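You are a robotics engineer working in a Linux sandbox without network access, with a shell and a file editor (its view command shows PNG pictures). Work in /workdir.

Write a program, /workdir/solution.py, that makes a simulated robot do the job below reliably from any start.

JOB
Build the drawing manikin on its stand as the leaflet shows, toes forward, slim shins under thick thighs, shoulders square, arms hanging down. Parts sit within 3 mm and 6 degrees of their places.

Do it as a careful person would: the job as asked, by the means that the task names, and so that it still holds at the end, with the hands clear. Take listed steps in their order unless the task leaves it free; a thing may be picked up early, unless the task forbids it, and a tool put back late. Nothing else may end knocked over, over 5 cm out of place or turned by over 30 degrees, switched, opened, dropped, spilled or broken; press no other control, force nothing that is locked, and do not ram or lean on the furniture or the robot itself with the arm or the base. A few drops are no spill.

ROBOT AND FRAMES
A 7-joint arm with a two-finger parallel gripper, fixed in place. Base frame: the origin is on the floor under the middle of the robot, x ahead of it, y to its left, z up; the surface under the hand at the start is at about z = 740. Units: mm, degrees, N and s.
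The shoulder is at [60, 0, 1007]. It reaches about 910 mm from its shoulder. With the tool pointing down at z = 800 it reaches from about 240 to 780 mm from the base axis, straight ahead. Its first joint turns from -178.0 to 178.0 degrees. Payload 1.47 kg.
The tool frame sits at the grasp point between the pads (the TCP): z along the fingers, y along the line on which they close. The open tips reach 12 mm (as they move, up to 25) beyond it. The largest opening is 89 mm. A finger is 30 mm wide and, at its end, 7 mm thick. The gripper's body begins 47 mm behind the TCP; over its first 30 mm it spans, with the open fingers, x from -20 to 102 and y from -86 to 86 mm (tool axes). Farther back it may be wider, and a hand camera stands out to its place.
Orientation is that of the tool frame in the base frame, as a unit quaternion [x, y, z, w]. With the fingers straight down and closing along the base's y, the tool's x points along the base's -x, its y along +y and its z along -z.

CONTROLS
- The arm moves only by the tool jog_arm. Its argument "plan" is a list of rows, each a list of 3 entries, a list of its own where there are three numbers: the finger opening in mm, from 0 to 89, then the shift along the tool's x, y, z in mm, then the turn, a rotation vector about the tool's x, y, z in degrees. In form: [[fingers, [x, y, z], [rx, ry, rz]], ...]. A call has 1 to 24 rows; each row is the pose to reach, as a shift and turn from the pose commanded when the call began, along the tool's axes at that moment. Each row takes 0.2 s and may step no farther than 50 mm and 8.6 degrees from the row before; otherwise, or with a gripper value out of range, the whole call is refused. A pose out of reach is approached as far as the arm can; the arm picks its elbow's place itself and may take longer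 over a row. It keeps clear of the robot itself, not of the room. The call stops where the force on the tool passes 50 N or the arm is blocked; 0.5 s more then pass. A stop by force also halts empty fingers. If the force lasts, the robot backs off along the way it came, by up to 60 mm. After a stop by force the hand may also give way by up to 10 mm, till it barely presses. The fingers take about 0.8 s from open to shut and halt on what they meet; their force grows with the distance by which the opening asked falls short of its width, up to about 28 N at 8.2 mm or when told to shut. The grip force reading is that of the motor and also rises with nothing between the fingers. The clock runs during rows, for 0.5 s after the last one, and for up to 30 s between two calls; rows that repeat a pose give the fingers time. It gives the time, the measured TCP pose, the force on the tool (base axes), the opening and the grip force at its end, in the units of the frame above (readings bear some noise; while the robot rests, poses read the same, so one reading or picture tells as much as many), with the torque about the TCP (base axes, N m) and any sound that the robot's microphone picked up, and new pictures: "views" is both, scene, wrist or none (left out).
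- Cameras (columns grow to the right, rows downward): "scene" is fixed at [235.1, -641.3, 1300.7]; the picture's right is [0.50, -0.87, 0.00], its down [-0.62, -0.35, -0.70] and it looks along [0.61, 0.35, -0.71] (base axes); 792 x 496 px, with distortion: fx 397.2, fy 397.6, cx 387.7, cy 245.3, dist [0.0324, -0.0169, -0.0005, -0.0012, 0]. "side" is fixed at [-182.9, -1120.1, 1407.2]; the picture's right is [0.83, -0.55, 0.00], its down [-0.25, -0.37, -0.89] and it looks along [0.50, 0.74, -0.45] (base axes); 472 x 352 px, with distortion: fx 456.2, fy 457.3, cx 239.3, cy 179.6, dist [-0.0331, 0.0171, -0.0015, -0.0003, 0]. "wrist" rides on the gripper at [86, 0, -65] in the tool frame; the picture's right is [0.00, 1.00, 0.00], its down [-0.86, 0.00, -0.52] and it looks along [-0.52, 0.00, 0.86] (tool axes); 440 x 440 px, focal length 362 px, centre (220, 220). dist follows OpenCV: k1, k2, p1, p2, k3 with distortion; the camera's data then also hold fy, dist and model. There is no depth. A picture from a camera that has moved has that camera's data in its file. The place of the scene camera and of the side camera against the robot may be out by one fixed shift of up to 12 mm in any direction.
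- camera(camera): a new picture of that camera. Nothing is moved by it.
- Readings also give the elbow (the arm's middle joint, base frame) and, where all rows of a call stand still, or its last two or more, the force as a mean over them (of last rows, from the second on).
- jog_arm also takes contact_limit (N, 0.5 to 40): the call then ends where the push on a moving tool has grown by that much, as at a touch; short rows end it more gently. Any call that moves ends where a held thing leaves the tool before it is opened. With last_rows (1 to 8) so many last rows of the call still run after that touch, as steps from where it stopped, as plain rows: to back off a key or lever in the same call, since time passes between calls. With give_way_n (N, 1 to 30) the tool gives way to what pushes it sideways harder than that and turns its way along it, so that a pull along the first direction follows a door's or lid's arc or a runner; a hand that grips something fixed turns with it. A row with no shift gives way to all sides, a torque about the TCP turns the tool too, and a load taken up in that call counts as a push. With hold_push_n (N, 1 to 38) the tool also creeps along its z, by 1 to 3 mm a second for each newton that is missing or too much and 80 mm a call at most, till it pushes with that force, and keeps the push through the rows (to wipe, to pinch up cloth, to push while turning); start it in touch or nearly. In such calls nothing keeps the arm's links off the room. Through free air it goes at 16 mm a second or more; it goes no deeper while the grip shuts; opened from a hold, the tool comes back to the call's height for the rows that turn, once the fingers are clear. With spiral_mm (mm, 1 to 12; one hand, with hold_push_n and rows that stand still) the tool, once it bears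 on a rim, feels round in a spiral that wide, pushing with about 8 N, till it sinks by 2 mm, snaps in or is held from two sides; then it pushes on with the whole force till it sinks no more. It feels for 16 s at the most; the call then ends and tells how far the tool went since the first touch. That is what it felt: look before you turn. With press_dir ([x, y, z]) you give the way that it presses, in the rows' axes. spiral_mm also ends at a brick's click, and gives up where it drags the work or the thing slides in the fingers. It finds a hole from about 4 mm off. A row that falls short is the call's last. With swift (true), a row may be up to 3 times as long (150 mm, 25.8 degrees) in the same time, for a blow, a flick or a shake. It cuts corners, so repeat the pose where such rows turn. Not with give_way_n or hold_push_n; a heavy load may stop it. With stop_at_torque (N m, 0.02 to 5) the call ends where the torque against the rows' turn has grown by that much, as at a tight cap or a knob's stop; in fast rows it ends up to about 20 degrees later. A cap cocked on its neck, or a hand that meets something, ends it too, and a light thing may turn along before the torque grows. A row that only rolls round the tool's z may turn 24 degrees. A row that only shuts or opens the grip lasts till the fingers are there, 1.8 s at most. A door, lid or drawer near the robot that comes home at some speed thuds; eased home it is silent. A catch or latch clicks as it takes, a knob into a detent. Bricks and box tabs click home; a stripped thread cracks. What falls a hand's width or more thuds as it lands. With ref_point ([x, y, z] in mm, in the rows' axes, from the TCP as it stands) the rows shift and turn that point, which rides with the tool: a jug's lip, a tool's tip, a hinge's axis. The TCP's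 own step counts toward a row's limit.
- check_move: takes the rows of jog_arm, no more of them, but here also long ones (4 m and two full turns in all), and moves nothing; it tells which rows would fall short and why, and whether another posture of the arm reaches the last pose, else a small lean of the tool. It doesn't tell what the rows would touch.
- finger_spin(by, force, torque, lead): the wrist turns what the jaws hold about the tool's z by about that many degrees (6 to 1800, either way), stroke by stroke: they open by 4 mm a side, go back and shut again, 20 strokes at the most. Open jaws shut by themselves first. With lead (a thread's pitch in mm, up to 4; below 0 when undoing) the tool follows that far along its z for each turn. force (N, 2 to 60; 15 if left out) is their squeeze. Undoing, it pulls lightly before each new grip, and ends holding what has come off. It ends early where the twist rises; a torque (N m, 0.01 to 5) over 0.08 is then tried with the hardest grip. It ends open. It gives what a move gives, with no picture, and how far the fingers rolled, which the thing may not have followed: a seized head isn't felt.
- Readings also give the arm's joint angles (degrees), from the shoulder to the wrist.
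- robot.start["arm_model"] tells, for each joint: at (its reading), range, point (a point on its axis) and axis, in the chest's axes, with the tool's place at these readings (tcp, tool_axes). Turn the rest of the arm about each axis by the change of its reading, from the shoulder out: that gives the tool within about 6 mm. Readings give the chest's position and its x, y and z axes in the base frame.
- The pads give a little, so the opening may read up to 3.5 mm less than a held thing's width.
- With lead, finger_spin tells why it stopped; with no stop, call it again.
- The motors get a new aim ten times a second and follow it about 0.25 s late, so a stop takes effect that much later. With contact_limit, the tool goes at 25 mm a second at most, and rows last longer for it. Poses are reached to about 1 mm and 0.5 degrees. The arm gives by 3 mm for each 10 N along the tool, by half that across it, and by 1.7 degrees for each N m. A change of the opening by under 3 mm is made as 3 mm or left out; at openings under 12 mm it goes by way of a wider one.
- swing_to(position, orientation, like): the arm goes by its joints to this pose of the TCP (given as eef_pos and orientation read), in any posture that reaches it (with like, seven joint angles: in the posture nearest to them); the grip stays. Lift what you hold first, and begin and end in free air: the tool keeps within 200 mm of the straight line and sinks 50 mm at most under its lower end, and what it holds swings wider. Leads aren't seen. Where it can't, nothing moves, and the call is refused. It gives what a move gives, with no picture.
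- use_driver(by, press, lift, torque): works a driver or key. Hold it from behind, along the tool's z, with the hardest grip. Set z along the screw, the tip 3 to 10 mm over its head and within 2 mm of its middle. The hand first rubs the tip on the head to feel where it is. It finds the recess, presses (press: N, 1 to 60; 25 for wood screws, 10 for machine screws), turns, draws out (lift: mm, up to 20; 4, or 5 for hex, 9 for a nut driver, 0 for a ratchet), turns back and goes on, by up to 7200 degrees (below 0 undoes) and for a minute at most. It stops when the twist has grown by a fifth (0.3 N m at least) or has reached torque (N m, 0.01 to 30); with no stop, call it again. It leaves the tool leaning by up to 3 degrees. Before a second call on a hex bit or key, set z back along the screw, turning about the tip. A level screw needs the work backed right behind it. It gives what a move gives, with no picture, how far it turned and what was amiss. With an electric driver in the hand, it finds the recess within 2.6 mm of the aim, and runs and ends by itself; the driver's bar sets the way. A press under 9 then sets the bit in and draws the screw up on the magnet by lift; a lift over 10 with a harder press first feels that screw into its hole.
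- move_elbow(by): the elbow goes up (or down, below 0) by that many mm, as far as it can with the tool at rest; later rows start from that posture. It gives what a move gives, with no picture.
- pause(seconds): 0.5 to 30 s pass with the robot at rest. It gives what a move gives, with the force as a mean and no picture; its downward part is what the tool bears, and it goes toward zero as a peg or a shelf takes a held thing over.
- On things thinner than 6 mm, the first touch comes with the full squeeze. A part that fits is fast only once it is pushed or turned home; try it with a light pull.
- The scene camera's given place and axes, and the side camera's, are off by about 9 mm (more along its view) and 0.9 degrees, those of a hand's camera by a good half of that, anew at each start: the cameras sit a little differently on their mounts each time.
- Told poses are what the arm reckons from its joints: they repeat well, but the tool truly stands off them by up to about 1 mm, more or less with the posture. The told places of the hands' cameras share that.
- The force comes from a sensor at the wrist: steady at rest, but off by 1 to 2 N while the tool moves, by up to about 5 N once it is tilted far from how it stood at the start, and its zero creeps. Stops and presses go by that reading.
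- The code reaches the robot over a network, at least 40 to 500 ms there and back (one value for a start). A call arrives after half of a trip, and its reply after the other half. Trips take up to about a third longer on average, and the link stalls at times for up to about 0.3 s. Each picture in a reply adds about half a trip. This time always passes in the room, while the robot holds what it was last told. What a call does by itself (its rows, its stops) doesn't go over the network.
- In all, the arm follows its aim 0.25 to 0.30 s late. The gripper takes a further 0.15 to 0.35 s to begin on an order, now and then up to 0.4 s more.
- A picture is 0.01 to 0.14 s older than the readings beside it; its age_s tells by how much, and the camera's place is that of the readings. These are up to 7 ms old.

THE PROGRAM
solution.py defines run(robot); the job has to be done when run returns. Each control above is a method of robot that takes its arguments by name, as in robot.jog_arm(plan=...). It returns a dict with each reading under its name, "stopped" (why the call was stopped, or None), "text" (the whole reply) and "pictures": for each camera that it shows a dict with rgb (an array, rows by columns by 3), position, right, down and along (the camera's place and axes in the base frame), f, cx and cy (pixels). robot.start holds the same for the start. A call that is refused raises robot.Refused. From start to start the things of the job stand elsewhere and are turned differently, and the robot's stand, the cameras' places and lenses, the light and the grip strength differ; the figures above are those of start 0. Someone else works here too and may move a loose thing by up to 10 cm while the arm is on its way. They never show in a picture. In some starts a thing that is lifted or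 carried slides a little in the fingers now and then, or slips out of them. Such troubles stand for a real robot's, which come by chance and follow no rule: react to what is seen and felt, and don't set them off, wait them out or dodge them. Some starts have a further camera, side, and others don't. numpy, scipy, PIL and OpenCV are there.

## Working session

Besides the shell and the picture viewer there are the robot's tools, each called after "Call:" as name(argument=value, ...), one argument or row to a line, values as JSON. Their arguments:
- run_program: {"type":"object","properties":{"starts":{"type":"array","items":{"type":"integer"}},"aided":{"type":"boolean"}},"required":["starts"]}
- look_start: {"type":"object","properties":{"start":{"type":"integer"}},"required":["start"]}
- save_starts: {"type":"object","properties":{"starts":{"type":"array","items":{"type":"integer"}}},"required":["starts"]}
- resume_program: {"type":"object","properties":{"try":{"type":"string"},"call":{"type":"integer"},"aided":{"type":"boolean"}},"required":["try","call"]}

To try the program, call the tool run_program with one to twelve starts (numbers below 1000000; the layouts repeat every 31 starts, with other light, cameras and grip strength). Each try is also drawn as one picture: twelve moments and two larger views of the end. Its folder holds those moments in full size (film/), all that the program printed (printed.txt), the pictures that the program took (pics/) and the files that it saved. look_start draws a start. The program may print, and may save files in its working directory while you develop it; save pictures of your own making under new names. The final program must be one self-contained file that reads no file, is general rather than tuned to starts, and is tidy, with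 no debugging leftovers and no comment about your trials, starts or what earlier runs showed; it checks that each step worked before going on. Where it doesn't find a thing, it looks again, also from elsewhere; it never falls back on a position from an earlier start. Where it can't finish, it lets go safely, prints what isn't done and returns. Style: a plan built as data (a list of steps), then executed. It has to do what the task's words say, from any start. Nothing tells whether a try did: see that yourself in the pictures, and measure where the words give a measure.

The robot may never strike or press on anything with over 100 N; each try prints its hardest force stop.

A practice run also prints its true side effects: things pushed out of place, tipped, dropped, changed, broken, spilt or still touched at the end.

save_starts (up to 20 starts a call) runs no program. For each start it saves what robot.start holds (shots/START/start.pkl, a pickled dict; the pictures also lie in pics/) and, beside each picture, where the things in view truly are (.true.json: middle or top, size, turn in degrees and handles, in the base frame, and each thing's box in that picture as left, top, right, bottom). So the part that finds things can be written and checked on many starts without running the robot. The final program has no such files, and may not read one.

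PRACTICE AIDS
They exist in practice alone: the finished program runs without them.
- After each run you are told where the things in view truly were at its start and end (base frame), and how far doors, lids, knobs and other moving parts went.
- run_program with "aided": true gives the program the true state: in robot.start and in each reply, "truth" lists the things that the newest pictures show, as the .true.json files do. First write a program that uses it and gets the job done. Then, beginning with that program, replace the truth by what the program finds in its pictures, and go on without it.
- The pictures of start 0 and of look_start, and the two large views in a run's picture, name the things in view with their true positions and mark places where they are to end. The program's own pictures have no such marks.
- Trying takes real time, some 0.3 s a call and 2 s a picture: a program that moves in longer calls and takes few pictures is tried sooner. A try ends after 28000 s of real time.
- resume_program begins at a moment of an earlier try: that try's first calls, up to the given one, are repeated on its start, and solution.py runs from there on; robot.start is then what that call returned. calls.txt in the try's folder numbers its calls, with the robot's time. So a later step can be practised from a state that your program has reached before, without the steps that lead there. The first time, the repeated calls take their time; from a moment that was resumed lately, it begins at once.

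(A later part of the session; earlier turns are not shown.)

```bash
cd /workdir/dev/src; wc -l *; cat 1_shapes.py 2_motion.py
```

```text
  278 1_shapes.py
  297 2_motion.py
  401 3_eye.py
  191 4_grasps.py
  216 5_scout.py
  330 6_builder.py
 1713 total
"""Builds the drawing manikin on its stand.

Every part is found by fitting its outline to pictures of the wrist camera, on the
board and again in the fingers. PLAN lists the leaflet's steps; run() executes them.
Units are mm, degrees and N; a pose is a 4 x 4 matrix.
"""
from collections import Counter, namedtuple
from functools import cache
from itertools import permutations, product

import cv2
import numpy as np
from numpy.linalg import inv, norm
from scipy.ndimage import gaussian_filter1d
from scipy.sparse.csgraph import dijkstra
from scipy.spatial import ConvexHull, KDTree
from scipy.spatial.distance import cdist
from scipy.spatial.transform import Rotation

# ------------------------------------------------------------------------------- plan

# A place is x, y, z and a turn in the figure's frame: x along the stand's pins, toes
# towards -y, z up from the board. "on" names the pins' owners, "depth" is the pins' length.
Step = namedtuple("Step", "name action part place on depth", defaults=(None, None, (), 0))

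PLAN = [
    Step("overview", "take_stock"),
    Step("stand", "set_stand"),
    Step("left foot", "stack", "foot", (20, 0, 20, 0), ["stand"], 30),
    Step("right foot", "stack", "foot", (-20, 0, 20, 0), ["stand"], 30),
    Step("left shin", "stack", "shin", (20, 0, 36, 0), ["stand"], 14),
    Step("right shin", "stack", "shin", (-20, 0, 36, 0), ["stand"], 14),
    Step("left thigh", "stack", "thigh", (20, 0, 106, 0), ["left shin"], 14),
    Step("right thigh", "stack", "thigh", (-20, 0, 106, 0), ["right shin"], 14),
    Step("hips", "stack", "hips", (0, 0, 184, 0), ["left thigh", "right thigh"], 14),
    Step("waist ball", "stack", "waist ball", (0, 0, 218, 0), ["hips"], 34),
    Step("chest", "stack", "chest", (0, 0, 238, 0), ["hips"], 14),
    Step("head", "stack", "head", (0, 0, 300, 0), ["chest"], 14),
    Step("left arm", "hang", "arm", (40.7, 0, 158.3, 0), ["chest"], 17),
    Step("right arm", "hang", "arm", (-40.7, 0, 158.3, 180), ["chest"], 17),
    Step("last look", "inspect"),
]
TRIES = 6

TABLE_Z = 740.0
BOARD_SIZE = np.array([880.0, 320.0])
BOARD_THICKNESS = 9.0
STAND_TOP = 20.0
CLEAR = 100.0   # no loose part is taller; the hand travels above this height


class Trouble(Exception):
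    """A step did not work out; it may be tried again."""


# --------------------------------------------------------------------------- geometry

X, Y, Z = np.eye(3)
RANDOM = np.random.default_rng(0)


def unit(v):
    return v / norm(v, axis=-1, keepdims=True)


def shift(*offset):
    offset = np.asarray(offset[0] if len(offset) == 1 else offset, float)
    pose = np.tile(np.eye(4), offset.shape[:-1] + (1, 1))
    pose[..., :3, 3] = offset
    return pose


def turn(vector):
    vector = np.asarray(vector, float)
    pose = np.tile(np.eye(4), vector.shape[:-1] + (1, 1))
    pose[..., :3, :3] = Rotation.from_rotvec(vector, degrees=True).as_matrix()
    return pose


def motion(change):
    return shift(change[:3]) @ turn(change[3:])


def turn_vector(pose):
    return Rotation.from_matrix(pose[..., :3, :3]).as_rotvec(degrees=True)


def turn_between(a, b):
    """The shortest turn that takes direction a to direction b."""
    axis = np.cross(a, b)
    if norm(axis) < 1e-9:
        return turn(X * (0 if a @ b > 0 else 180))
    return turn(unit(axis) * np.degrees(np.arctan2(norm(axis), a @ b)))


def angle(a, b):
    return np.degrees(np.arccos(np.clip((unit(a) * unit(b)).sum(-1), -1, 1)))


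def heading(v):
    return np.degrees(np.arctan2(v[..., 1], v[..., 0]))


def wrap(degrees, period=360):
    return (degrees + period / 2) % period - period / 2


def origin(pose):
    return pose[..., :3, 3]


def axis(pose, index):
    return pose[..., :3, index]


def carry(pose, points):
    if np.ndim(points) == 1:
        return pose[..., :3, :3] @ points + origin(pose)
    return points @ np.swapaxes(pose[..., :3, :3], -1, -2) + pose[..., None, :3, 3]


def about(frame, change):
    """A change given in the axes of a frame, as a change in the base frame."""
    return frame @ change @ inv(frame)


def level(pose):
    """The pose turned upright about its origin."""
    return about(shift(origin(pose)), turn_between(axis(pose, 2), Z)) @ pose


def placed(step):
    """The pose that the step's part is to have in the figure's frame."""
    return shift(step.place[:3]) @ turn(Z * step.place[3])


def thinned(points, spacing):
    return points[np.unique(np.round(points / spacing), axis=0, return_index=True)[1]]


# ------------------------------------------------------------------------------ parts

WOOD, WALNUT, STEEL, HOLE = range(4)
CIRCLE = np.array([(np.cos(a), np.sin(a), 0) for a in np.arange(32) * np.pi / 16])

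# A grip: the point to hold, the closing directions (degrees from the part's x), the
# width there, how far the finger tips should pass the point, a cost, how far the fingers
# may be pitched about their closing line, and how far aside from the point they may be.
Grip = namedtuple("Grip", "point directions width bite cost pitches asides",
                  defaults=(0, range(-105, 106, 15), (0, 9, -9)))
ALL_ROUND = tuple(range(0, 360, 15))


def lathe(profile, depth=1.0, material=WOOD, place=np.eye(4)):
    """Convex slices of a turned body; the profile lists heights and radii."""
    rings = [carry(place, CIRCLE * (r, r * depth, 0) + z * Z) for z, r in profile]
    return [(np.vstack(pair), material) for pair in zip(rings, rings[1:])]


def pin(root, tip, radius=2.95, place=np.eye(4)):
    return lathe([(root, radius), (tip - 1.8, radius), (tip, radius - 1.1)], 1, STEEL, place)


def skin(points):
    """Points spread over the surface of a convex piece."""
    triangles = points[ConvexHull(points).simplices]
    areas = norm(np.cross(*(triangles[:, 1:] - triangles[:, :1]).transpose(1, 0, 2)), axis=1)
    chosen = RANDOM.choice(triangles, int(areas.sum() / 12), p=areas / areas.sum())
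    return (chosen * RANDOM.dirichlet((1, 1, 1), len(chosen))[..., None]).sum(1)


def hole(centre, outward):
    return [(carry(shift(centre) @ turn_between(Z, outward), CIRCLE * 3.05), outward)]


class Shape:
    """A part as convex pieces in its own frame, z up from its foot.

    rests: roughly the directions that can point up while it lies or stands on a flat top.
    turns: the turns about its z that leave it the same.
    """

    def __init__(self, name, pieces, grips, rests, turns=ALL_ROUND, holes=()):
        self.name, self.pieces, self.grips, self.holes = name, pieces, grips, holes
        self.turns, self.round = turns, turns == ALL_ROUND
        self.points = np.vstack([points for points, _ in pieces])
        solids = [points for points, material in pieces if material in (WOOD, WALNUT)]
        volumes = [ConvexHull(points).volume for points in solids]
        self.volume = sum(volumes)
        self.centre = np.average([p.mean(0) for p in solids], axis=0, weights=volumes)
        self.cloud = thinned(np.vstack([self.points] + [skin(points) for points, _ in pieces]), 4)
        self.box = np.array([[self.points.min(0), self.points.max(0)]])
        spread = RANDOM.uniform(*self.box[0], (1500, 3))
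        faces = [ConvexHull(points).equations for points in solids]
        inside = np.any([(spread @ f[:, :3].T + f[:, 3]).max(1) < 0 for f in faces], axis=0)
        self.core = spread[inside][:120]
        self.tips = [points[32:].mean(0) for points, material in pieces if material == STEEL][1::2]
        faces = -ConvexHull(self.points).equations[:, :3]
        self.rests = [faces[np.argmax(faces @ rest)] for rest in rests]

    def resting(self, up, yaw, x, y, floor):
        """The pose in which the part rests with its centre over x, y."""
        pose = turn(Z * yaw) @ turn_between(up, Z)
        centre = pose[:3, :3] @ self.centre
        return shift(x - centre[0], y - centre[1], floor - (self.points @ up).min()) @ pose


FOOT = np.array([(6.5, 11.4, 0), (9.3, 4.7, 0), (10.1, -23.5, 0), (5.4, -35.2, 0),
                 (6.6, 11.9, 11.6), (9.1, 7.2, 13.8), (9.4, -10.2, 12.6), (10.5, -23.7, 8.3),
                 (4.9, -35, 4.2), (6.3, 8.1, 16), (6.8, 5.8, 16), (7.7, -7.5, 16)])
SHOULDER = np.array([31.4, 0, 47.0])    # the hole in the chest
ARM_PIN = np.array([-27.0, 0, 127.0])   # the tip of an arm's pin
ELBOW = np.array([0, 0, 73.0])          # where the fingers fit between arm and waist

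SHAPES = {shape.name: shape for shape in [
    Shape("stand",
          lathe([(0, 52.6), (3.4, 57.7), (12.2, 58.1), (20, 52.2)], material=WALNUT)
          + pin(20, 50, place=shift(20, 0, 0)) + pin(20, 50, place=shift(-20, 0, 0)),
          [Grip((0, 0, 38), (0, 180), 46, 13)], [Z], turns=(0, 180)),
    Shape("foot", [(np.vstack([FOOT, FOOT * (-1, 1, 1)]), WOOD)],
          [Grip((0, 9, 6), (0, 180), 19.7, 3, pitches=range(-30, 31, 15), asides=[0]),
           Grip((0, 0, 6), (0, 180), 20.4, 3, cost=35, asides=[0]),
           Grip((0, -10, 7), (0, 180), 21, 4, cost=60),
           Grip((0, -11.5, 3), (90, 270), 47, 4, cost=70)],
          [Z, X, -X, -Z], turns=(0,), holes=hole((0, 0, 16), Z) + hole((0, 0, 0), -Z)),
    Shape("shin",
          lathe([(0, 6.85), (3.4, 7.95), (44.6, 10.95), (49.3, 10.45), (57.3, 7.85), (62.8, 9.7),
                 (66.9, 9.1), (70, 6.9)]) + pin(70, 84),
          [Grip((0, 0, 46), ALL_ROUND, 22, 10)], [Z, (1, 0, 0.07)]),
    Shape("thigh",
          lathe([(0, 8.85), (3.55, 10), (49.9, 14.2), (54.1, 13.65), (61.9, 10.1), (68.7, 12.4),
                 (74.2, 11.6), (78, 8.9)]) + pin(78, 92),
          [Grip((0, 0, 51), ALL_ROUND, 28.5, 10)], [Z, (1, 0, 0.09)]),
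    Shape("hips",
          lathe([(0, 30.6), (2.3, 33.8), (4, 35.1), (19.4, 32.7), (34, 23.4)], 0.586) + pin(34, 68),
          [Grip((0, 0, 9), (90, 270), 40, 6), Grip((0, 0, 19), (90, 270), 39, 5, cost=30),
           Grip((0, 0, 8), (0, 180), 69, 5, cost=40)],
          [Z, (0, 1, -0.1)], turns=(0, 180)),
    Shape("waist ball", lathe([(0, 10.7), (4.9, 15.35), (14.6, 15.5), (20, 11.2)]),
          [Grip((0, 0, 10), ALL_ROUND, 31, 7)], [Z, X],
          holes=hole((0, 0, 20), Z) + hole((0, 0, 0), -Z)),
    Shape("chest",
          lathe([(0, 19.6), (2.4, 22.5), (10, 25.3), (35.6, 31.6), (40.7, 31.8), (53.7, 31.45),
                 (62, 20.4)], 0.648) + pin(62, 76),
          [Grip((0, 0, 44), (90, 270), 40.5, 16), Grip((0, 0, 44), (0, 180), 63, 12, cost=40)],
          [Z, (0, 1, 0.16)], turns=(0, 180),
          holes=hole(SHOULDER, X) + hole(SHOULDER * (-1, 1, 1), -X)),
    Shape("head",
          lathe([(0, 8), (9.8, 7.6), (15.9, 11.9), (31.6, 15.85), (36.7, 15.9), (44.9, 13.85),
                 (47.6, 12.1), (53, 5.3)]),
          [Grip((0, 0, 34), ALL_ROUND, 32, 10)], [Z, (1, 0, 0.25)]),
    Shape("arm",
          lathe([(0, 2.2), (6, 6.75), (15.4, 7.25), (24, 5.2), (55.1, 8.35), (59.3, 8.15),
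                 (67.8, 6.2), (72.9, 7.5), (78.2, 6.6), (107.5, 9.45), (117.8, 7.65),
                 (125.1, 10.2), (128, 10.2), (132.9, 8.65), (136.5, 3.1)])
          + pin(9.5, -ARM_PIN[0], 2.6, shift(0, 0, ARM_PIN[2]) @ turn(-90 * Y)),
          [Grip(ELBOW, (15, 165), 16.5, 5, pitches=range(60, 121, 15))],
          [(0.26, 1, 0.03), (0.26, -1, 0.03)], turns=(0,)),
]}


class Thing:
    """A part and its pose; home is its pose in the figure's frame once it is mounted."""

    def __init__(self, shape, pose):
        self.shape, self.pose, self.home = shape, pose, None
        self.match = self.marks = self.seen = 0

    def point(self, local):
        return carry(self.pose, local)

    def centre(self):
        return self.point(self.shape.centre)

    def up(self):
        """The direction in the part's own frame that points up."""
        return self.pose[2, :3]



# ----------------------------------------------------------------------------- motion

DOWN = turn(180 * Y)    # the fingers straight down


def finger_tip(opening):
    """How far the finger tips reach beyond the TCP."""
    return np.sqrt(55 ** 2 - (opening / 2 - 9) ** 2) - 30


def gripper_boxes(opening):
    """Low and high corners of the gripper's parts on the tool's +y side, fingers first."""
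    half, tip = opening / 2, finger_tip(opening)
    return np.array([
        [(-15, half, tip - 42), (15, half + 7, tip)],
        [(-9, half + 7, tip - 45), (9, half + 13, tip - 9)],
        [(-10, half + 2, tip - 60), (10, half + 27, tip - 35)],
        [(-12, half / 2 + 8, -95), (12, 54 + 0.77 * half, tip - 49)],
        [(-22, 0, -75), (22, 47, -45)],
        [(-58, 0, -128), (-30, 25, -72)],
        [(35, 0, -133), (93, 11, -72)],
        [(65, 0, -98), (107, 19, -49)],
        [(-42, 0, -160), (42, 56, -72)]])


def corners(boxes):
    return np.vstack([list(product(*box.T)) for box in boxes])


def folded(points):
    """Points in the tool's frame, mirrored to its +y side."""
    return np.where([0, 1, 0], np.abs(points), points)


def box_distance(points, boxes):
    """The least distance between any of the points and any of the boxes."""
    points, (low, high) = points.T.copy()[:, None], boxes.transpose(1, 2, 0)[..., None]
    beyond = np.maximum(low - points, points - high)
    return (norm(np.maximum(beyond, 0), axis=0) + np.minimum(beyond.max(0), 0)).min(initial=99)


class Reach:
    """The arm's kinematics. Its postures keep the elbow upright, the third joint at 0."""

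    FREE = [0, 1, 3, 4, 5]
    WRISTS = [(0, 70), (80, 80), (-80, 80), (0, -50)]

    def __init__(self, start):
        model = start["arm_model"]
        chest, tool = shift(start["chest position"]), shift(model["tcp"])
        chest[:3, :3] = np.transpose(start["chest axes"])
        tool[:3, :3] = Rotation.from_matrix(np.transpose(model["tool_axes"])).as_matrix()
        self.at, self.limits = np.array(model["at"]), np.array(model["range"]) + (7, -7)
        self.points = carry(chest, np.array(model["point"]))
        self.axes = unit(np.array(model["axis"])) @ chest[:3, :3].T
        self.tool, self.shoulder = chest @ tool, self.points[0]

    def forward(self, joints):
        """The tool's poses, and the joints' points and axes, for rows of joint angles."""
        link, points, axes = np.eye(4), [], []
        for point, direction, change in zip(self.points, self.axes, (joints - self.at).T):
            link = link @ shift(point) @ turn(np.outer(change, direction)) @ shift(-point)
            points.append(carry(link, point))
            axes.append(link[:, :3, :3] @ direction)
        return link @ self.tool, np.stack(points, 1), np.stack(axes, 1)

    def near(self, poses, seeds):
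        """The joint angles for the poses nearest to the seeds; NaN where there are none."""
        joints = np.nan_to_num(np.broadcast_to(seeds, (len(poses), 7)), nan=30.0)
        for _ in range(25):
            tool, points, axes = self.forward(joints)
            tcp, along = origin(tool), axis(tool, 2)
            miss = np.hstack([(origin(poses) - tcp) / 300, axis(poses, 2) - along])
            if np.abs(miss).max(initial=0) < 1e-4:
                break
            rates = np.concatenate([np.cross(axes, tcp[:, None] - points) / 300,
                                    np.cross(axes, along[:, None])], 2)[:, self.FREE]
            square = rates @ rates.transpose(0, 2, 1) + 1e-4 * np.eye(5)
            step = np.linalg.solve(square, rates @ miss[..., None])[..., 0]
            step /= np.maximum(1, np.abs(step).max(1, keepdims=True) / 0.4)
            joints[:, self.FREE] += np.degrees(step)
            joints = np.clip(joints, *self.limits.T)
        joints[:, 6] = wrap(joints[:, 6] + turn_vector(inv(tool) @ poses)[:, 2])
        good = ((np.abs(miss).max(1) < 1e-3) & (np.abs(joints[:, 6]) < self.limits[6, 1])
                & (norm(points[:, 5] - self.shoulder, axis=1) < 635))
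        return np.where(good[:, None] & np.isfinite(seeds), joints, np.nan)

    def solve(self, poses):
        joints = np.full((len(poses), 7), np.nan)
        wrists = origin(poses) - 200 * axis(poses, 2) - self.shoulder
        for roll, pitch in self.WRISTS:
            left = np.isnan(joints[:, 0]) & (norm(wrists, axis=1) < 750)
            if left.any():
                seeds = np.tile([0.0, 0, 0, 120, roll, pitch, 0], (left.sum(), 1))
                seeds[:, 0] = heading(wrists[left])
                joints[left] = self.near(poses[left], seeds)
        return joints

    def follow(self, poses, joints):
        """Like near, for a short straight move: no joint may have to jump."""
        result = self.near(poses, joints)
        return np.where((np.abs(result - joints).max(1) < 45)[:, None], result, np.nan)

    def strain(self, joints):
        """A cost for postures near a joint's limit, a straight elbow or a straight wrist."""
        margins = np.hstack([joints - self.limits[:, 0], self.limits[:, 1] - joints,
                             np.abs(joints[:, 3:4]) - 25, np.abs(joints[:, 5:6]) - 5])
        return np.maximum(15 - margins, 0).sum(1)


class Room:
    """What is known of the surroundings, and how much space a pose leaves."""

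    def __init__(self, reach):
        self.reach, self.things, self.studs = reach, [], np.empty((0, 3))
        self.board = self.leaflet = self.fixed = self.stand = None
        self.column = np.vstack([CIRCLE * 75 + reach.shoulder + z * Z for z in range(-270, 80, 20)])

    def set_board(self, board):
        """The board's y points away from the robot; the leaflet leans behind it."""
        along, up = np.mgrid[-270:271:15, 0:271:15].reshape(2, -1)
        behind = np.maximum(208 - 0.17 * np.abs(along), 180) + 0.36 * up
        self.leaflet = carry(board, np.column_stack([along, behind, up - BOARD_THICKNESS]))
        self.board, self.fixed = board, np.vstack([self.leaflet, self.column])

    def beyond_board(self, points):
        return (np.abs(carry(inv(self.board), points)[..., :2]) - BOARD_SIZE / 2).max(-1)

    def floor(self, points):
        """The height of the table, the board or the stand under the points."""
        height = origin(self.board)[2] - BOARD_THICKNESS * (self.beyond_board(points) > 2)
        if self.stand is None:
            return height
        return height + STAND_TOP * (norm((points - origin(self.stand.pose))[..., :2], axis=-1) < 53)

    def obstacles(self, but=()):
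        clouds = [carry(thing.pose, thing.shape.cloud) for thing in self.things if thing not in but]
        return np.vstack([self.fixed, self.studs] + clouds)

    def gripper_space(self, poses, opening, obstacles, load=None):
        """The gap between the obstacles and the gripper with its load (thing, pose in it)."""
        boxes, space = gripper_boxes(opening), np.empty(len(poses))
        for i, distances in enumerate(cdist(carry(poses, -60 * Z), obstacles)):
            local = carry(inv(poses[i]), obstacles[distances < (210 if load else 160)])
            space[i] = box_distance(folded(local), boxes)
            if load:
                space[i] = min(space[i], box_distance(carry(inv(load[1]), local), load[0].shape.box))
        return space

    def floor_space(self, poses, opening, load=None):
        points = corners(gripper_boxes(opening))
        points = [points, points * (1, -1, 1)]
        if load:
            points.append(carry(load[1], load[0].shape.cloud[::4]))
        points = carry(poses, np.vstack(points))
        return (points[..., 2] - self.floor(points)).min(1)

    def arm_space(self, joints, obstacles):
        """The gap around the wrist and the forearm, taken as a chain of balls."""
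        tool, points, _ = self.reach.forward(joints)
        elbow, wrist, flange = points[:, 3], points[:, 5], origin(tool) - 175 * axis(tool, 2)
        hub = flange - 75 * axis(tool, 2)
        balls = [(flange, 48), ((flange + hub) / 2, 52), (hub, 58), (wrist, 65)]
        balls += [(wrist + (elbow - wrist) * t, 65) for t in (0.2, 0.4, 0.6, 0.8, 1)]
        centres, radii = np.stack([c for c, _ in balls], 1), np.array([r for _, r in balls])
        gaps = KDTree(obstacles).query(centres)[0]
        return (np.minimum(gaps, centres[..., 2] - origin(self.board)[2]) - radii).min(1)

    def space(self, joints, opening, obstacles, load=None):
        """The least gap in each posture; far below zero where there is no posture."""
        space, known = np.full(len(joints), -99.0), np.isfinite(joints[:, 0])
        if known.any():
            poses = self.reach.forward(joints[known])[0]
            space[known] = np.min([self.gripper_space(poses, opening, obstacles, load),
                                   self.floor_space(poses, opening, load),
                                   self.arm_space(joints[known], obstacles)], axis=0)
        return space

    def route(self, start, goal, opening, load=None):
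        """Postures from start to goal that free straight moves of the joints connect."""
        obstacles = thinned(self.obstacles(but=load[:1] if load else ()), 8)
        ends = np.array([start, goal])
        end_poses = self.reach.forward(ends)[0]
        end_space = self.space(ends, opening, obstacles, load)
        lowest = min(CLEAR, *self.floor_space(end_poses, opening, load)) - 15

        def free(joints):
            poses = self.reach.forward(joints)[0]
            away = norm(origin(poses)[:, None] - origin(end_poses), axis=2)
            needed = np.minimum(25, (end_space - 2 + 0.15 * away).min(1))
            return ((self.space(joints, opening, obstacles, load) > needed)
                    & (self.floor_space(poses, opening, load) > lowest))

        def clear(a, b):
            return free(np.linspace(a, b, 3 + int(np.abs(b - a) @ (.7, .7, .5, .6, .3, .4, .15))))

        if clear(start, goal).all():
            return [start, goal]
        nodes = [self.reach.near(shift(lift * Z - back * axis(end_poses, 2)) @ end_poses, ends)
                 for lift in (0, 60, 140, 240) for back in (0, 60, 140) if lift or back]
        nodes.append(start + (goal - start) * RANDOM.uniform(0, 1, (160, 1))
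                     + RANDOM.normal((0, -15, 0, 0, 0, 0, 0), (20, 20, 0, 25, 10, 25, 0), (160, 7)))
        nodes = np.clip(np.vstack(nodes), *self.reach.limits.T)
        nodes = nodes[np.isfinite(nodes[:, 0])]
        nodes = np.vstack([ends, nodes[free(nodes)]])
        lengths = 15 + norm((nodes[:, None] - nodes) * (1, 1, 1, 1, .5, .7, .2), axis=2)
        lengths[0, 1], checked = np.inf, set()
        for _ in range(400):
            before, path = dijkstra(lengths, indices=0, return_predecessors=True)[1], [1]
            if before[1] < 0:
                break
            while path[0]:
                path.insert(0, before[path[0]])
            for a, b in zip(path, path[1:]):
                if (a, b) not in checked and not clear(nodes[a], nodes[b]).all():
                    lengths[a, b] = np.inf
                    break
                checked.add((a, b))
            else:
                return list(nodes[path])
        raise Trouble("there is no free way for the arm")


class Hand:
    """The robot's moves. aim is the pose last commanded, pose the one measured.

    load is the part in the fingers with its pose in the tool's frame; gripped is that
    pose as it was when the fingers closed.
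    """

    def __init__(self, robot, room):
        self.robot, self.room, self.load, self.gripped = robot, room, None, None
        self.aim = self.pose = self.joints = self.width = None
        self._read(robot.start)
        self.opening = min(self.width, 89.0)

    def _read(self, reply):
        """Takes in the readings; tells whether the move fell short of the aim."""
        before, self.width = self.width, reply["gripper_width"]
        self.joints, self.pose = np.array(reply["joint angles"]), shift(reply["eef_pos"])
        self.pose[:3, :3] = Rotation.from_quat(reply["orientation"]).as_matrix()
        short = self.aim is None or reply["stopped"] or norm(origin(self.aim - self.pose)) > 4
        if short:
            self.aim = self.pose
        if self.load:
            self.load[0].pose = self.pose @ self.load[1]
            if self.width < before - 5:
                raise Trouble(f"the {self.load[0].shape.name} slipped in the fingers")
        return bool(short)

    def glide(self, goal, step=30.0, touch=None):
        """Moves straight to the goal; tells whether a touch or a stop ended the move."""
        options = {"contact_limit": touch} if touch else {}
        while True:
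            change = inv(self.aim) @ goal
            change = np.concatenate([origin(change), turn_vector(change)])
            count = int(max(norm(change[:3]) / step, norm(change[3:]) / 6)) + 1
            rows = np.outer(np.arange(1, min(count, 24) + 1) / count, change)
            plan = [[float(self.opening), row[:3].tolist(), row[3:].tolist()] for row in rows]
            reply = self.robot.jog_arm(plan=plan, **options)
            self.aim = self.aim @ motion(rows[-1])
            short = self._read(reply)
            if short or count <= 24:
                return short

    def move(self, goal, step=30.0, touch=None):
        if self.glide(goal, step, touch):
            raise Trouble("the hand was stopped on its way")

    def grip(self, opening):
        self.opening = opening
        self.glide(self.aim)

    def rest(self):
        self._read(self.robot.pause(seconds=0.5))

    def travel(self, joints):
        """Goes through free air to a posture."""
        route = self.room.route(self.joints, joints, self.width, self.load)
        for a, b in zip(route, route[1:]):
            count = int(np.max(np.abs(b - a) / (55, 35, 35, 35, 55, 45, 170))) + 1
            for posture in np.linspace(a, b, count + 1)[1:]:
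                self.swing(posture)

    def swing(self, joints):
        goal = self.room.reach.forward(joints[None])[0][0]
        orientation = Rotation.from_matrix(goal[:3, :3]).as_quat()
        try:
            reply = self.robot.swing_to(position=origin(goal).tolist(),
                                        orientation=orientation.tolist(), like=joints.tolist())
        except self.robot.Refused as refusal:
            raise Trouble(f"a move was refused: {refusal}") from None
        self.aim = goal
        if self._read(reply):
            raise Trouble("the arm was stopped on its way")
```

```bash
cd /workdir/dev/src; cat 3_eye.py
```

```text
# ----------------------------------------------------------------------------- vision

# Things that move together in a fit, and how far (mm, degrees) they may be off along and
# about the axes of the frame.
Guess = namedtuple("Guess", "things frame spread")
Outline = namedtuple("Outline", "places pixels normals materials")

WIDE, NEAR, FINE = (16, 12, 8, 5, 3, 2, 2), (8, 5, 3, 2, 2), (3, 2, 2)  # edge searches, px
STANDING = (8, 8, 1e-3, 1e-3, 1e-3, 3)      # the spread of the stand on the board


def chroma(rgb):
    """Red and blue against green, on a log scale that light and shade leave alone."""
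    logs = np.log(np.maximum(rgb, 0) + 4)
    return logs[..., ::2] - logs[..., 1:2]


def sample(image, pixels, outside=0.0, method=cv2.INTER_LINEAR):
    if not pixels.size:
        return np.zeros(pixels.shape[:-1] + image.shape[2:])
    return cv2.remap(image, pixels.astype(np.float32), None, method, borderValue=(outside,) * 3)


def grown(mask, pixels):
    size = (2 * pixels + 1,) * 2
    return cv2.dilate(mask.astype(np.uint8), cv2.getStructuringElement(cv2.MORPH_ELLIPSE, size)) > 0


def plane(frame, half_size, spacing):
    """A grid of points in the frame's x-y plane."""
    x, y = (np.arange(-half, half + 1, spacing) for half in half_size)
    return carry(frame, np.stack(np.meshgrid(x, y, 0, indexing="ij"), -1)[:, :, 0])


class View:
    """A picture and its camera. blocked marks the pixels that the hand covers."""

    def __init__(self, picture):
        self.rgb = picture["rgb"].astype(np.float32)
        self.told = shift(picture["position"])
        axes = np.transpose([picture["right"], picture["down"], picture["along"]])
        self.told[:3, :3] = Rotation.from_matrix(axes).as_matrix()
        self.camera, self.focal = self.told, picture["f"]
        self.middle = np.array([picture["cx"], picture["cy"]]) - 0.5
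        self.bend = picture.get("dist", (0, 0))[:2]
        self.chroma = chroma(cv2.blur(self.rgb, (3, 3)))
        self.blocked = np.zeros(self.rgb.shape[:2], bool)

    def project(self, points):
        local = carry(inv(self.camera), points)
        flat = local[..., :2] / np.maximum(local[..., 2:], 5)
        square = np.minimum((flat ** 2).sum(-1, keepdims=True), 2)
        return flat * (1 + self.bend[0] * square + self.bend[1] * square ** 2) * self.focal + self.middle

    def read(self, mask, points):
        """The mask's values at the points; NaN where they are out of sight."""
        values = np.where(self.blocked, np.nan, mask).astype(np.float32)
        return sample(values, self.project(points), np.nan, cv2.INTER_NEAREST)

    def paint(self, pieces):
        mask = np.zeros(self.blocked.shape, np.uint8)
        for points in pieces:
            points = points[carry(inv(self.camera), points)[:, 2] > 5]
            if len(points):
                hull = cv2.convexHull(np.int32(self.project(points) * 16))
                cv2.fillConvexPoly(mask, hull, 1, shift=4)
        return mask

    def silhouette(self, thing, materials=(WOOD, STEEL)):
        if not self.shows(thing.centre(), -250):
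            return np.zeros(self.blocked.shape, np.uint8)
        return self.paint(carry(thing.pose, points)
                          for points, material in thing.shape.pieces if material in materials)

    def shows(self, point, margin=0):
        return (np.abs(self.project(point) - self.middle) < self.middle - margin).all()

    def outline(self, thing, covered):
        """Points along the thing's outline, but for those near the covered pixels."""
        eye = carry(inv(thing.pose), origin(self.camera))
        holes = [(points, HOLE) for points, outward in thing.shape.holes
                 if unit(eye - points[0]) @ outward > 0.25]
        parts, fences = [], []
        for points, material in thing.shape.pieces + holes:
            in_front = material == HOLE or (
                material == STEEL and (points[32] - points[0]) @ (eye - points[0]) > 0)
            points = carry(thing.pose, points)
            if carry(inv(self.camera), points)[:, 2].min() < 20:
                continue
            pixels = self.project(points)
            ring = cv2.convexHull(pixels.astype(np.float32), returnPoints=False)[:, 0]
            ring = np.append(ring, ring[0])
            sides = np.diff(pixels[ring], axis=0)
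            normals = unit(sides[:, ::-1] * (1, -1) + 1e-9)
            ends = np.append(0, np.cumsum(norm(sides, axis=1)))
            steps = np.interp(np.arange(0.3, ends[-1], 3), ends, np.arange(len(ends)))
            side, share = steps.astype(int), steps[:, None] % 1
            places = points[ring[side]] * (1 - share) + points[ring[side + 1]] * share
            labels = np.tile([material, len(parts), in_front], (len(side), 1))
            parts.append(np.hstack([places, normals[side], labels]))
            fences.append((normals, (normals * pixels[ring[:-1]]).sum(1), material))
        table = np.vstack(parts + [np.empty((0, 8))])
        pixels = self.project(table[:, :3])
        keep = sample(np.float32(covered | self.blocked), pixels[None], 1)[0] == 0
        keep &= (np.abs(pixels - self.middle) < self.middle - 6).all(1)
        for number, (normals, limits, material) in enumerate(fences):
            asked = keep & (table[:, 6] != number) & ((table[:, 7] == 0) | (table[:, 5] == material))
            gaps = [((pixels[asked] + out * table[asked, 3:5]) @ normals.T - limits).max(1)
                    for out in (0.02, 2.5)]
            keep[asked] = np.min(gaps, axis=0) > np.where(table[asked, 5] < material, 2, 0)
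        return Outline(table[keep, :3], pixels[keep], table[keep, 3:5], table[keep, 5])

    def across(self, outline, offsets):
        """The colours at these distances outside the outline."""
        pixels = outline.pixels[:, None] + outline.normals[:, None] * np.array(offsets)[:, None]
        return sample(self.rgb, pixels, method=cv2.INTER_CUBIC)

    def rates(self, outline, frame):
        """How far the outline moves outwards for each mm and degree that the frame moves."""
        local = carry(inv(self.camera), outline.places)
        inward = -(outline.normals * local[:, :2]).sum(1) / local[:, 2]
        push = np.column_stack([outline.normals, inward]) * self.focal / local[:, 2:]
        push = push @ self.camera[:3, :3].T
        twist = np.radians(np.cross(outline.places - origin(frame), push))
        return np.hstack([push @ frame[:3, :3], twist @ frame[:3, :3]])


class Eye:
    """Finds things in the wrist camera's pictures and refines their poses."""

    def __init__(self, hand, start):
        self.hand, self.room = hand, hand.room
        self.told_mount = inv(hand.pose) @ View(start["pictures"]["wrist"]).told
        self.error = np.eye(4)      # how the camera truly sits against its told place
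        self.white, self.vividness = np.zeros(2), 1.0

    def mount(self):
        return self.told_mount @ self.error

    def view(self, picture):
        """A view from the hand as it stands, whose readings are truer than the picture's."""
        view = View(picture)
        view.told, view.width = self.hand.pose @ self.told_mount, self.hand.width
        self.adjust(view)
        return view

    def adjust(self, view):
        """Puts the view's camera where it truly sits, and masks the fingers."""
        view.camera, tool = view.told @ self.error, view.told @ inv(self.told_mount)
        fingers = [corners([box]) * (1.15, side, 1)
                   for box in gripper_boxes(view.width)[:3] for side in (1, -1)]
        view.blocked = grown(view.paint(carry(tool, finger) for finger in fingers), 5)

    # Colours

    def learn_colours(self, views):
        """Takes the table as white and the board's green as the measure of vividness."""
        points = plane(self.room.board, BOARD_SIZE / 2 + 70, 10)
        beyond = self.room.beyond_board(points)
        seen = np.array([[view.read(view.chroma[..., i], points) for i in (0, 1)] for view in views])
        self.white = np.nanmedian(seen[:, :, beyond > 35], axis=(0, 2))
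        green = np.nanmedian(seen[:, :, beyond < -30], axis=(0, 2)) - self.white
        self.vividness = np.clip(-green[0] / 0.23, 0.6, 1.6)

    def likeness(self, colours, material):
        """From 0 to 1, how much the colours (as chroma) are those of the material.

        Wood that mirrors the gripper loses its yellow, and counts half.
        """
        red, blue = np.moveaxis((colours - self.white) / self.vividness, -1, 0)
        if material == WOOD:
            return (np.clip((red + 0.05) / 0.13, 0, 1) * np.clip((0.01 - blue) / 0.32, 0.5, 1)
                    * np.clip((0.18 - blue - 1.3 * red) / 0.14, 0, 1))
        if material == STEEL:
            return np.clip((red + 0.2) / 0.12, 0, 1) * np.clip((0.14 - red) / 0.1, 0, 1)
        return np.clip((red + 0.15) / 0.3, 0, 1)

    def mask(self, view, material):
        alike = self.likeness(view.chroma, material) > {WOOD: 0.68, WALNUT: 0.9, STEEL: 0.5}[material]
        if material == WOOD:
            return alike
        return alike & ~grown(self.mask(view, WOOD), 4 if material == STEEL else 1)

    # Fitting outlines

    def _edges(self, view, outline, reach):
        """How far outside the outline the picture's edge lies; NaN where there is none."""
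        offsets = np.arange(-reach - 3, reach + 3.1, 0.5)
        colours, rows = view.across(outline, offsets), np.arange(len(outline.pixels))
        tints = np.dstack([chroma(colours), 0.3 * np.log(np.maximum(colours.sum(2), 0) + 30)])
        kinds, steel = outline.materials[:, None], outline.materials == STEEL
        inside = np.select([kinds == WOOD, kinds == WALNUT],
                           [self.likeness(tints[..., :2], kind) for kind in (WOOD, WALNUT)], -4 * tints[..., 2])
        strength = np.where(steel[:, None], norm(gaussian_filter1d(tints, 1.5, axis=1, order=1), axis=2),
                            -gaussian_filter1d(inside, 1.5, axis=1, order=1))
        best = 6 + (strength * np.exp(-0.5 * (offsets / reach) ** 2))[:, 6:-6].argmax(1)
        window = colours[rows[:, None], best[:, None] + np.arange(-6, 7)]
        inner, outer = window[:, 1:3].mean(1), window[:, -3:-1].mean(1)
        step, shade = inner - outer, unit(outer + 1)
        weight = step - 0.8 * (step * shade).sum(1, keepdims=True) * shade
        share = ((window - outer[:, None]) * weight[:, None]).sum(2)
        share /= (step * weight).sum(1, keepdims=True) + 1e-6
        contrast = norm(tints[rows, best - 4] - tints[rows, best + 4], axis=1)
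        found = np.where(steel, (contrast > 0.12) & (reach <= 5),
                         inside[rows, best - 5] - inside[rows, best + 5] > 0.35)
        return np.where(found, offsets[best] - 2.25 + share[:, 2:-2].sum(1) / 2, np.nan)

    def _outlines(self, view, things, others):
        """The things' outlines where no other wood meets them; others counts that wood."""
        things = [thing for thing in things if view.shows(thing.centre(), -100)]
        masks = [view.silhouette(thing) for thing in things]
        for thing, own in zip(things, masks):
            outline = view.outline(thing, grown(others + sum(masks) > own, 4))
            if len(outline.pixels):
                yield thing, outline

    def _others(self, view, things):
        skipped = list(things) + list(self.hand.load or ())[:1]
        return sum((view.silhouette(thing) for thing in self.room.things if thing not in skipped),
                   np.zeros(view.blocked.shape, np.uint8))

    def fit(self, views, guesses, reaches=NEAR, shake=0.35, calibrate=False):
        """Moves the guessed things so that their outlines meet the edges in the views.

        Each view may be off by shake, and its edges may lie a little inside or outside.
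        Sets each thing's match (the share of its outline found), seen (the outline's
        length in points) and marks (from -1 to 1, how well its pins and holes show).
        """
        things = list({id(thing): thing for guess in guesses for thing in guess.things}.values())
        others = [self._others(view, things) for view in views]
        spread = np.hstack([np.array([5, 5, 5, 1, 1, 1]) if calibrate else np.full(6, 1e-4)]
                           + [guess.spread for guess in guesses] + [(shake,) * 3 + (0.3,)] * len(views))
        total, first_view = np.zeros(len(spread)), 6 + 6 * len(guesses)
        for reach in reaches:
            square, pull = np.diag(spread ** -2.0), -total / spread ** 2
            tally = {thing: np.zeros((2, 2)) for thing in things}
            for number, view in enumerate(views):
                own = slice(first_view + 4 * number, first_view + 4 * number + 4)
                view.camera = shift(total[own][:3]) @ view.told @ self.error
                for thing, outline in self._outlines(view, things, others[number]):
                    miss = self._edges(view, outline, reach) - total[own][3]
                    np.add.at(tally[thing], (1 * (outline.materials > WALNUT), 1 * (np.abs(miss) < 1.3)), 1)
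                    rates = np.zeros((len(miss), len(spread)))
                    rates[:, :6] = -view.rates(outline, view.camera)
                    rates[:, own] = 1
                    rates[:, own][:, :3] = -view.rates(outline, np.eye(4))[:, :3]
                    for index, guess in enumerate(guesses, 1):
                        if thing in guess.things:
                            rates[:, 6 * index:6 * index + 6] = view.rates(outline, guess.frame)
                    weights = np.nan_to_num(1 / (1 + (miss / (0.3 * reach)) ** 2))
                    square += rates.T * weights @ rates
                    pull += rates.T * weights @ np.nan_to_num(miss)
            change = np.linalg.solve(square, pull)
            total += change
            self.error = self.error @ motion(change[:6])
            for index, guess in enumerate(guesses, 1):
                for thing in guess.things:
                    thing.pose = about(guess.frame, motion(change[6 * index:][:6])) @ thing.pose
        for view in views:
            view.camera = view.told @ self.error
        for thing, (body, marks) in tally.items():
            thing.match, thing.seen = body[1] / max(body.sum(), 20), body.sum()
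            thing.marks = (marks[1] - marks[0]) / (marks.sum() + 10)

    def search(self, views, things, frame, changes):
        """Makes that one of the changes, given in the frame, with which the outlines show most."""
        poses, others = [thing.pose for thing in things], [self._others(view, things) for view in views]

        def contrast(change):
            total = 0
            for thing, pose in zip(things, poses):
                thing.pose = about(frame, change) @ pose
            for view, wood in zip(views, others):
                for _, outline in self._outlines(view, things, wood):
                    inner, outer = view.across(outline, (-2, 2)).transpose(1, 0, 2)
                    steps = norm(inner - outer, axis=1) / norm(inner + outer + 30, axis=1)
                    total += (np.minimum(steps, 0.25) - 0.06)[outline.materials != WALNUT].sum()
            return total

        contrast(max(changes, key=contrast))

    def filled(self, views, thing):
        """The share of the thing's body that the views show as wood."""
        points = carry(thing.pose, thing.shape.core)
        seen = np.array([view.read(self.mask(view, WOOD), points[None]) for view in views])
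        return np.nansum(seen) / max(np.isfinite(seen).sum(), 30)

    def stray_wood(self, view, point, radius):
        """Whether wood that belongs to no known thing shows on the floor round the point."""
        known = grown(self._others(view, []) + view.paint([self.room.leaflet])
                      + view.silhouette(self.room.stand, [WALNUT]), 9)
        stray = ~grown(~self.mask(view, WOOD) | known, 2)
        return np.nansum(view.read(stray, plane(shift(point), (radius, radius), 3))) > 12

    # Finding things

    def find_board(self, views, centre, half_size, spacing, yaws):
        """The board's pose: where a rectangle of its size covers the most green, if any."""
        votes = 0
        for view in views:
            light = view.rgb.sum(2)
            red, blue = (view.chroma - np.median(view.chroma[light > np.quantile(light, 0.9)], 0)).T
            green = ((red < -0.11) & (blue < 0.03)).T & (light > 60)
            votes += np.nan_to_num(view.read(green * 1.5 - 0.5, plane(centre, half_size, spacing)))
        options = []
        for yaw in yaws:
            points = plane(centre @ turn(Z * yaw), half_size, spacing)
            cells = (carry(inv(centre), points)[..., 1::-1] + half_size[::-1]) / spacing
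            size = tuple(int(side // spacing) // 2 * 2 + 1 for side in BOARD_SIZE[::-1])
            cover = cv2.boxFilter(sample(votes, cells), -1, size, borderType=cv2.BORDER_CONSTANT)
            options.append((cover.max(), yaw, points.reshape(-1, 3)[cover.argmax()]))
        cover, yaw, point = max(options, key=lambda option: option[0])
        if cover < 0.2:
            return None
        board = shift(point) @ turn(Z * (heading(axis(centre, 0)) + yaw))
        return board @ turn(Z * (0 if axis(board, 1) @ point > 0 else 180))

    def _solid(self, views, material, points, share):
        """Which of the points that share of the views show in the material."""
        seen = np.array([view.read(grown(self.mask(view, material), 1), points) for view in views])
        count = np.isfinite(seen).sum(0)
        return (count >= 2) & (np.nansum(seen, 0) > share * count)

    def _patches(self, points, solid, known, gap, least):
        """The connected patches of solid points away from known things, the largest first."""
        if known:
            clouds = KDTree(np.vstack([carry(thing.pose, thing.shape.cloud) for thing in known]))
            solid[solid] = clouds.query(points[solid])[0] > gap
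        _, labels, sizes, _ = cv2.connectedComponentsWithStats(np.uint8(solid))
        sizes = sizes[:, cv2.CC_STAT_AREA]
        return [points[labels == n] for n in 1 + np.argsort(-sizes[1:]) if sizes[n] >= least]

    def footprints(self, views, material, known=(), margin=150):
        """The patches just over the floor that the views agree to show in the material."""
        points = plane(self.room.board, BOARD_SIZE / 2 + margin, 2.5)
        points[..., 2] = 10 + (self.room.floor(points) if material == WOOD else points[..., 2])
        share = 0.75 if material == WOOD else 0.55
        solid = np.any([self._solid(views, material, points + up * Z, share) for up in (-3, 4)], 0)
        return self._patches(points, ~grown(~solid, 1), known, 10, 4)

    def find_studs(self, views):
        """The tops of the small steel studs that stand on the board."""
        points = plane(self.room.board, BOARD_SIZE / 2 - 20, 1.5)
        solid = np.all([self._solid(views, STEEL, points + up * Z, 0.55) for up in (5, 9)], 0)
        patches = self._patches(points, solid, self.room.things, 4, 3)
        tops = [patch.mean(0) + CIRCLE[::4] * 3.5 + 11 * Z for patch in patches if len(patch) < 60]
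        return np.reshape(tops, (-1, 3))

    def identify(self, views, point, shapes):
        """The loose part, resting in one of its ways, that looks most like what is at the point."""
        views = [view for view in views if view.shows(point, 10)]
        views = sorted(views, key=lambda view: norm(origin(view.camera) - point))[:6]
        masks = [self.mask(view, WOOD) for view in views]
        options = [list(self._placings(views, masks, point, shape)) for shape in shapes]
        things = []
        for placings in sorted(options, key=lambda placings: -max(p[0] for p in placings))[:5]:
            for _, thing in placings:
                self.fit(views, [self.freedom(thing)])
                things.append(thing)
            if max(map(self.credit, things)) > 0.88:
                break
        return max(things, key=self.credit)

    def _placings(self, views, masks, point, shape):
        """For each of the shape's rests, where it is best covered by wood, and a score."""
        nudges = plane(np.eye(4), (6, 6), 3).reshape(-1, 1, 3)
        floor = self.room.floor(point)
        for up in shape.rests:
            yaws = (0,) if shape.round and up[2] > 0.9 else range(0, 360, 9)
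            poses = np.array([shape.resting(up, yaw, *point[:2], floor) for yaw in yaws])
            cores = carry(poses, shape.core)
            low = np.abs(cores[0, :, 2] - floor - 8) < 7
            moves = (point - cores[:, low].mean(1))[:, None, None] * (1, 1, 0) + nudges
            points = (cores[:, None] + moves).reshape(-1, len(shape.core), 3)
            seen = np.array([view.read(mask, points) for view, mask in zip(views, masks)])
            shares = np.nansum(seen, (0, 2)) / np.maximum(np.isfinite(seen).sum((0, 2)), 1)
            shares = shares.reshape(moves.shape[:2])
            best = shares.max(1).argmax()
            for yaw in {best, (best + len(yaws) // 2) % len(yaws)}:
                pose = shift(moves[yaw, shares[yaw].argmax(), 0]) @ poses[yaw]
                yield shape.volume ** 0.5 * (5 * shares[yaw].max() - 4), Thing(shape, pose)

    def credit(self, thing):
        """A loose thing's match, less if it floats or lies in an unusual way."""
        points = carry(thing.pose, thing.shape.points)
        gap = (points[:, 2] - self.room.floor(points)).min()
        usual = thing.shape.name == "arm" or thing.up()[2] > 0.8
        return thing.match + 0.1 * thing.marks - 0.03 * max(abs(gap) - 2, 0) - (0 if usual else 0.12)

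    def freedom(self, thing):
        """How a loose thing may be off: on the board's edge it may lean as well."""
        if thing is self.room.stand:
            return Guess([thing], thing.pose, STANDING)
        points = carry(thing.pose, thing.shape.points)
        beyond = self.room.beyond_board(points[points[:, 2] < points[:, 2].min() + 12])
        lean = 0.1 if thing.up()[2] > 0.999 else 2
        if beyond.max() > -4 and beyond.min() < 4:
            return Guess([thing], shift(thing.centre()), (8, 8, 4, 10, 10, 20))
        return Guess([thing], shift(thing.centre()), (8, 8, lean / 4, lean, lean, 20))
```

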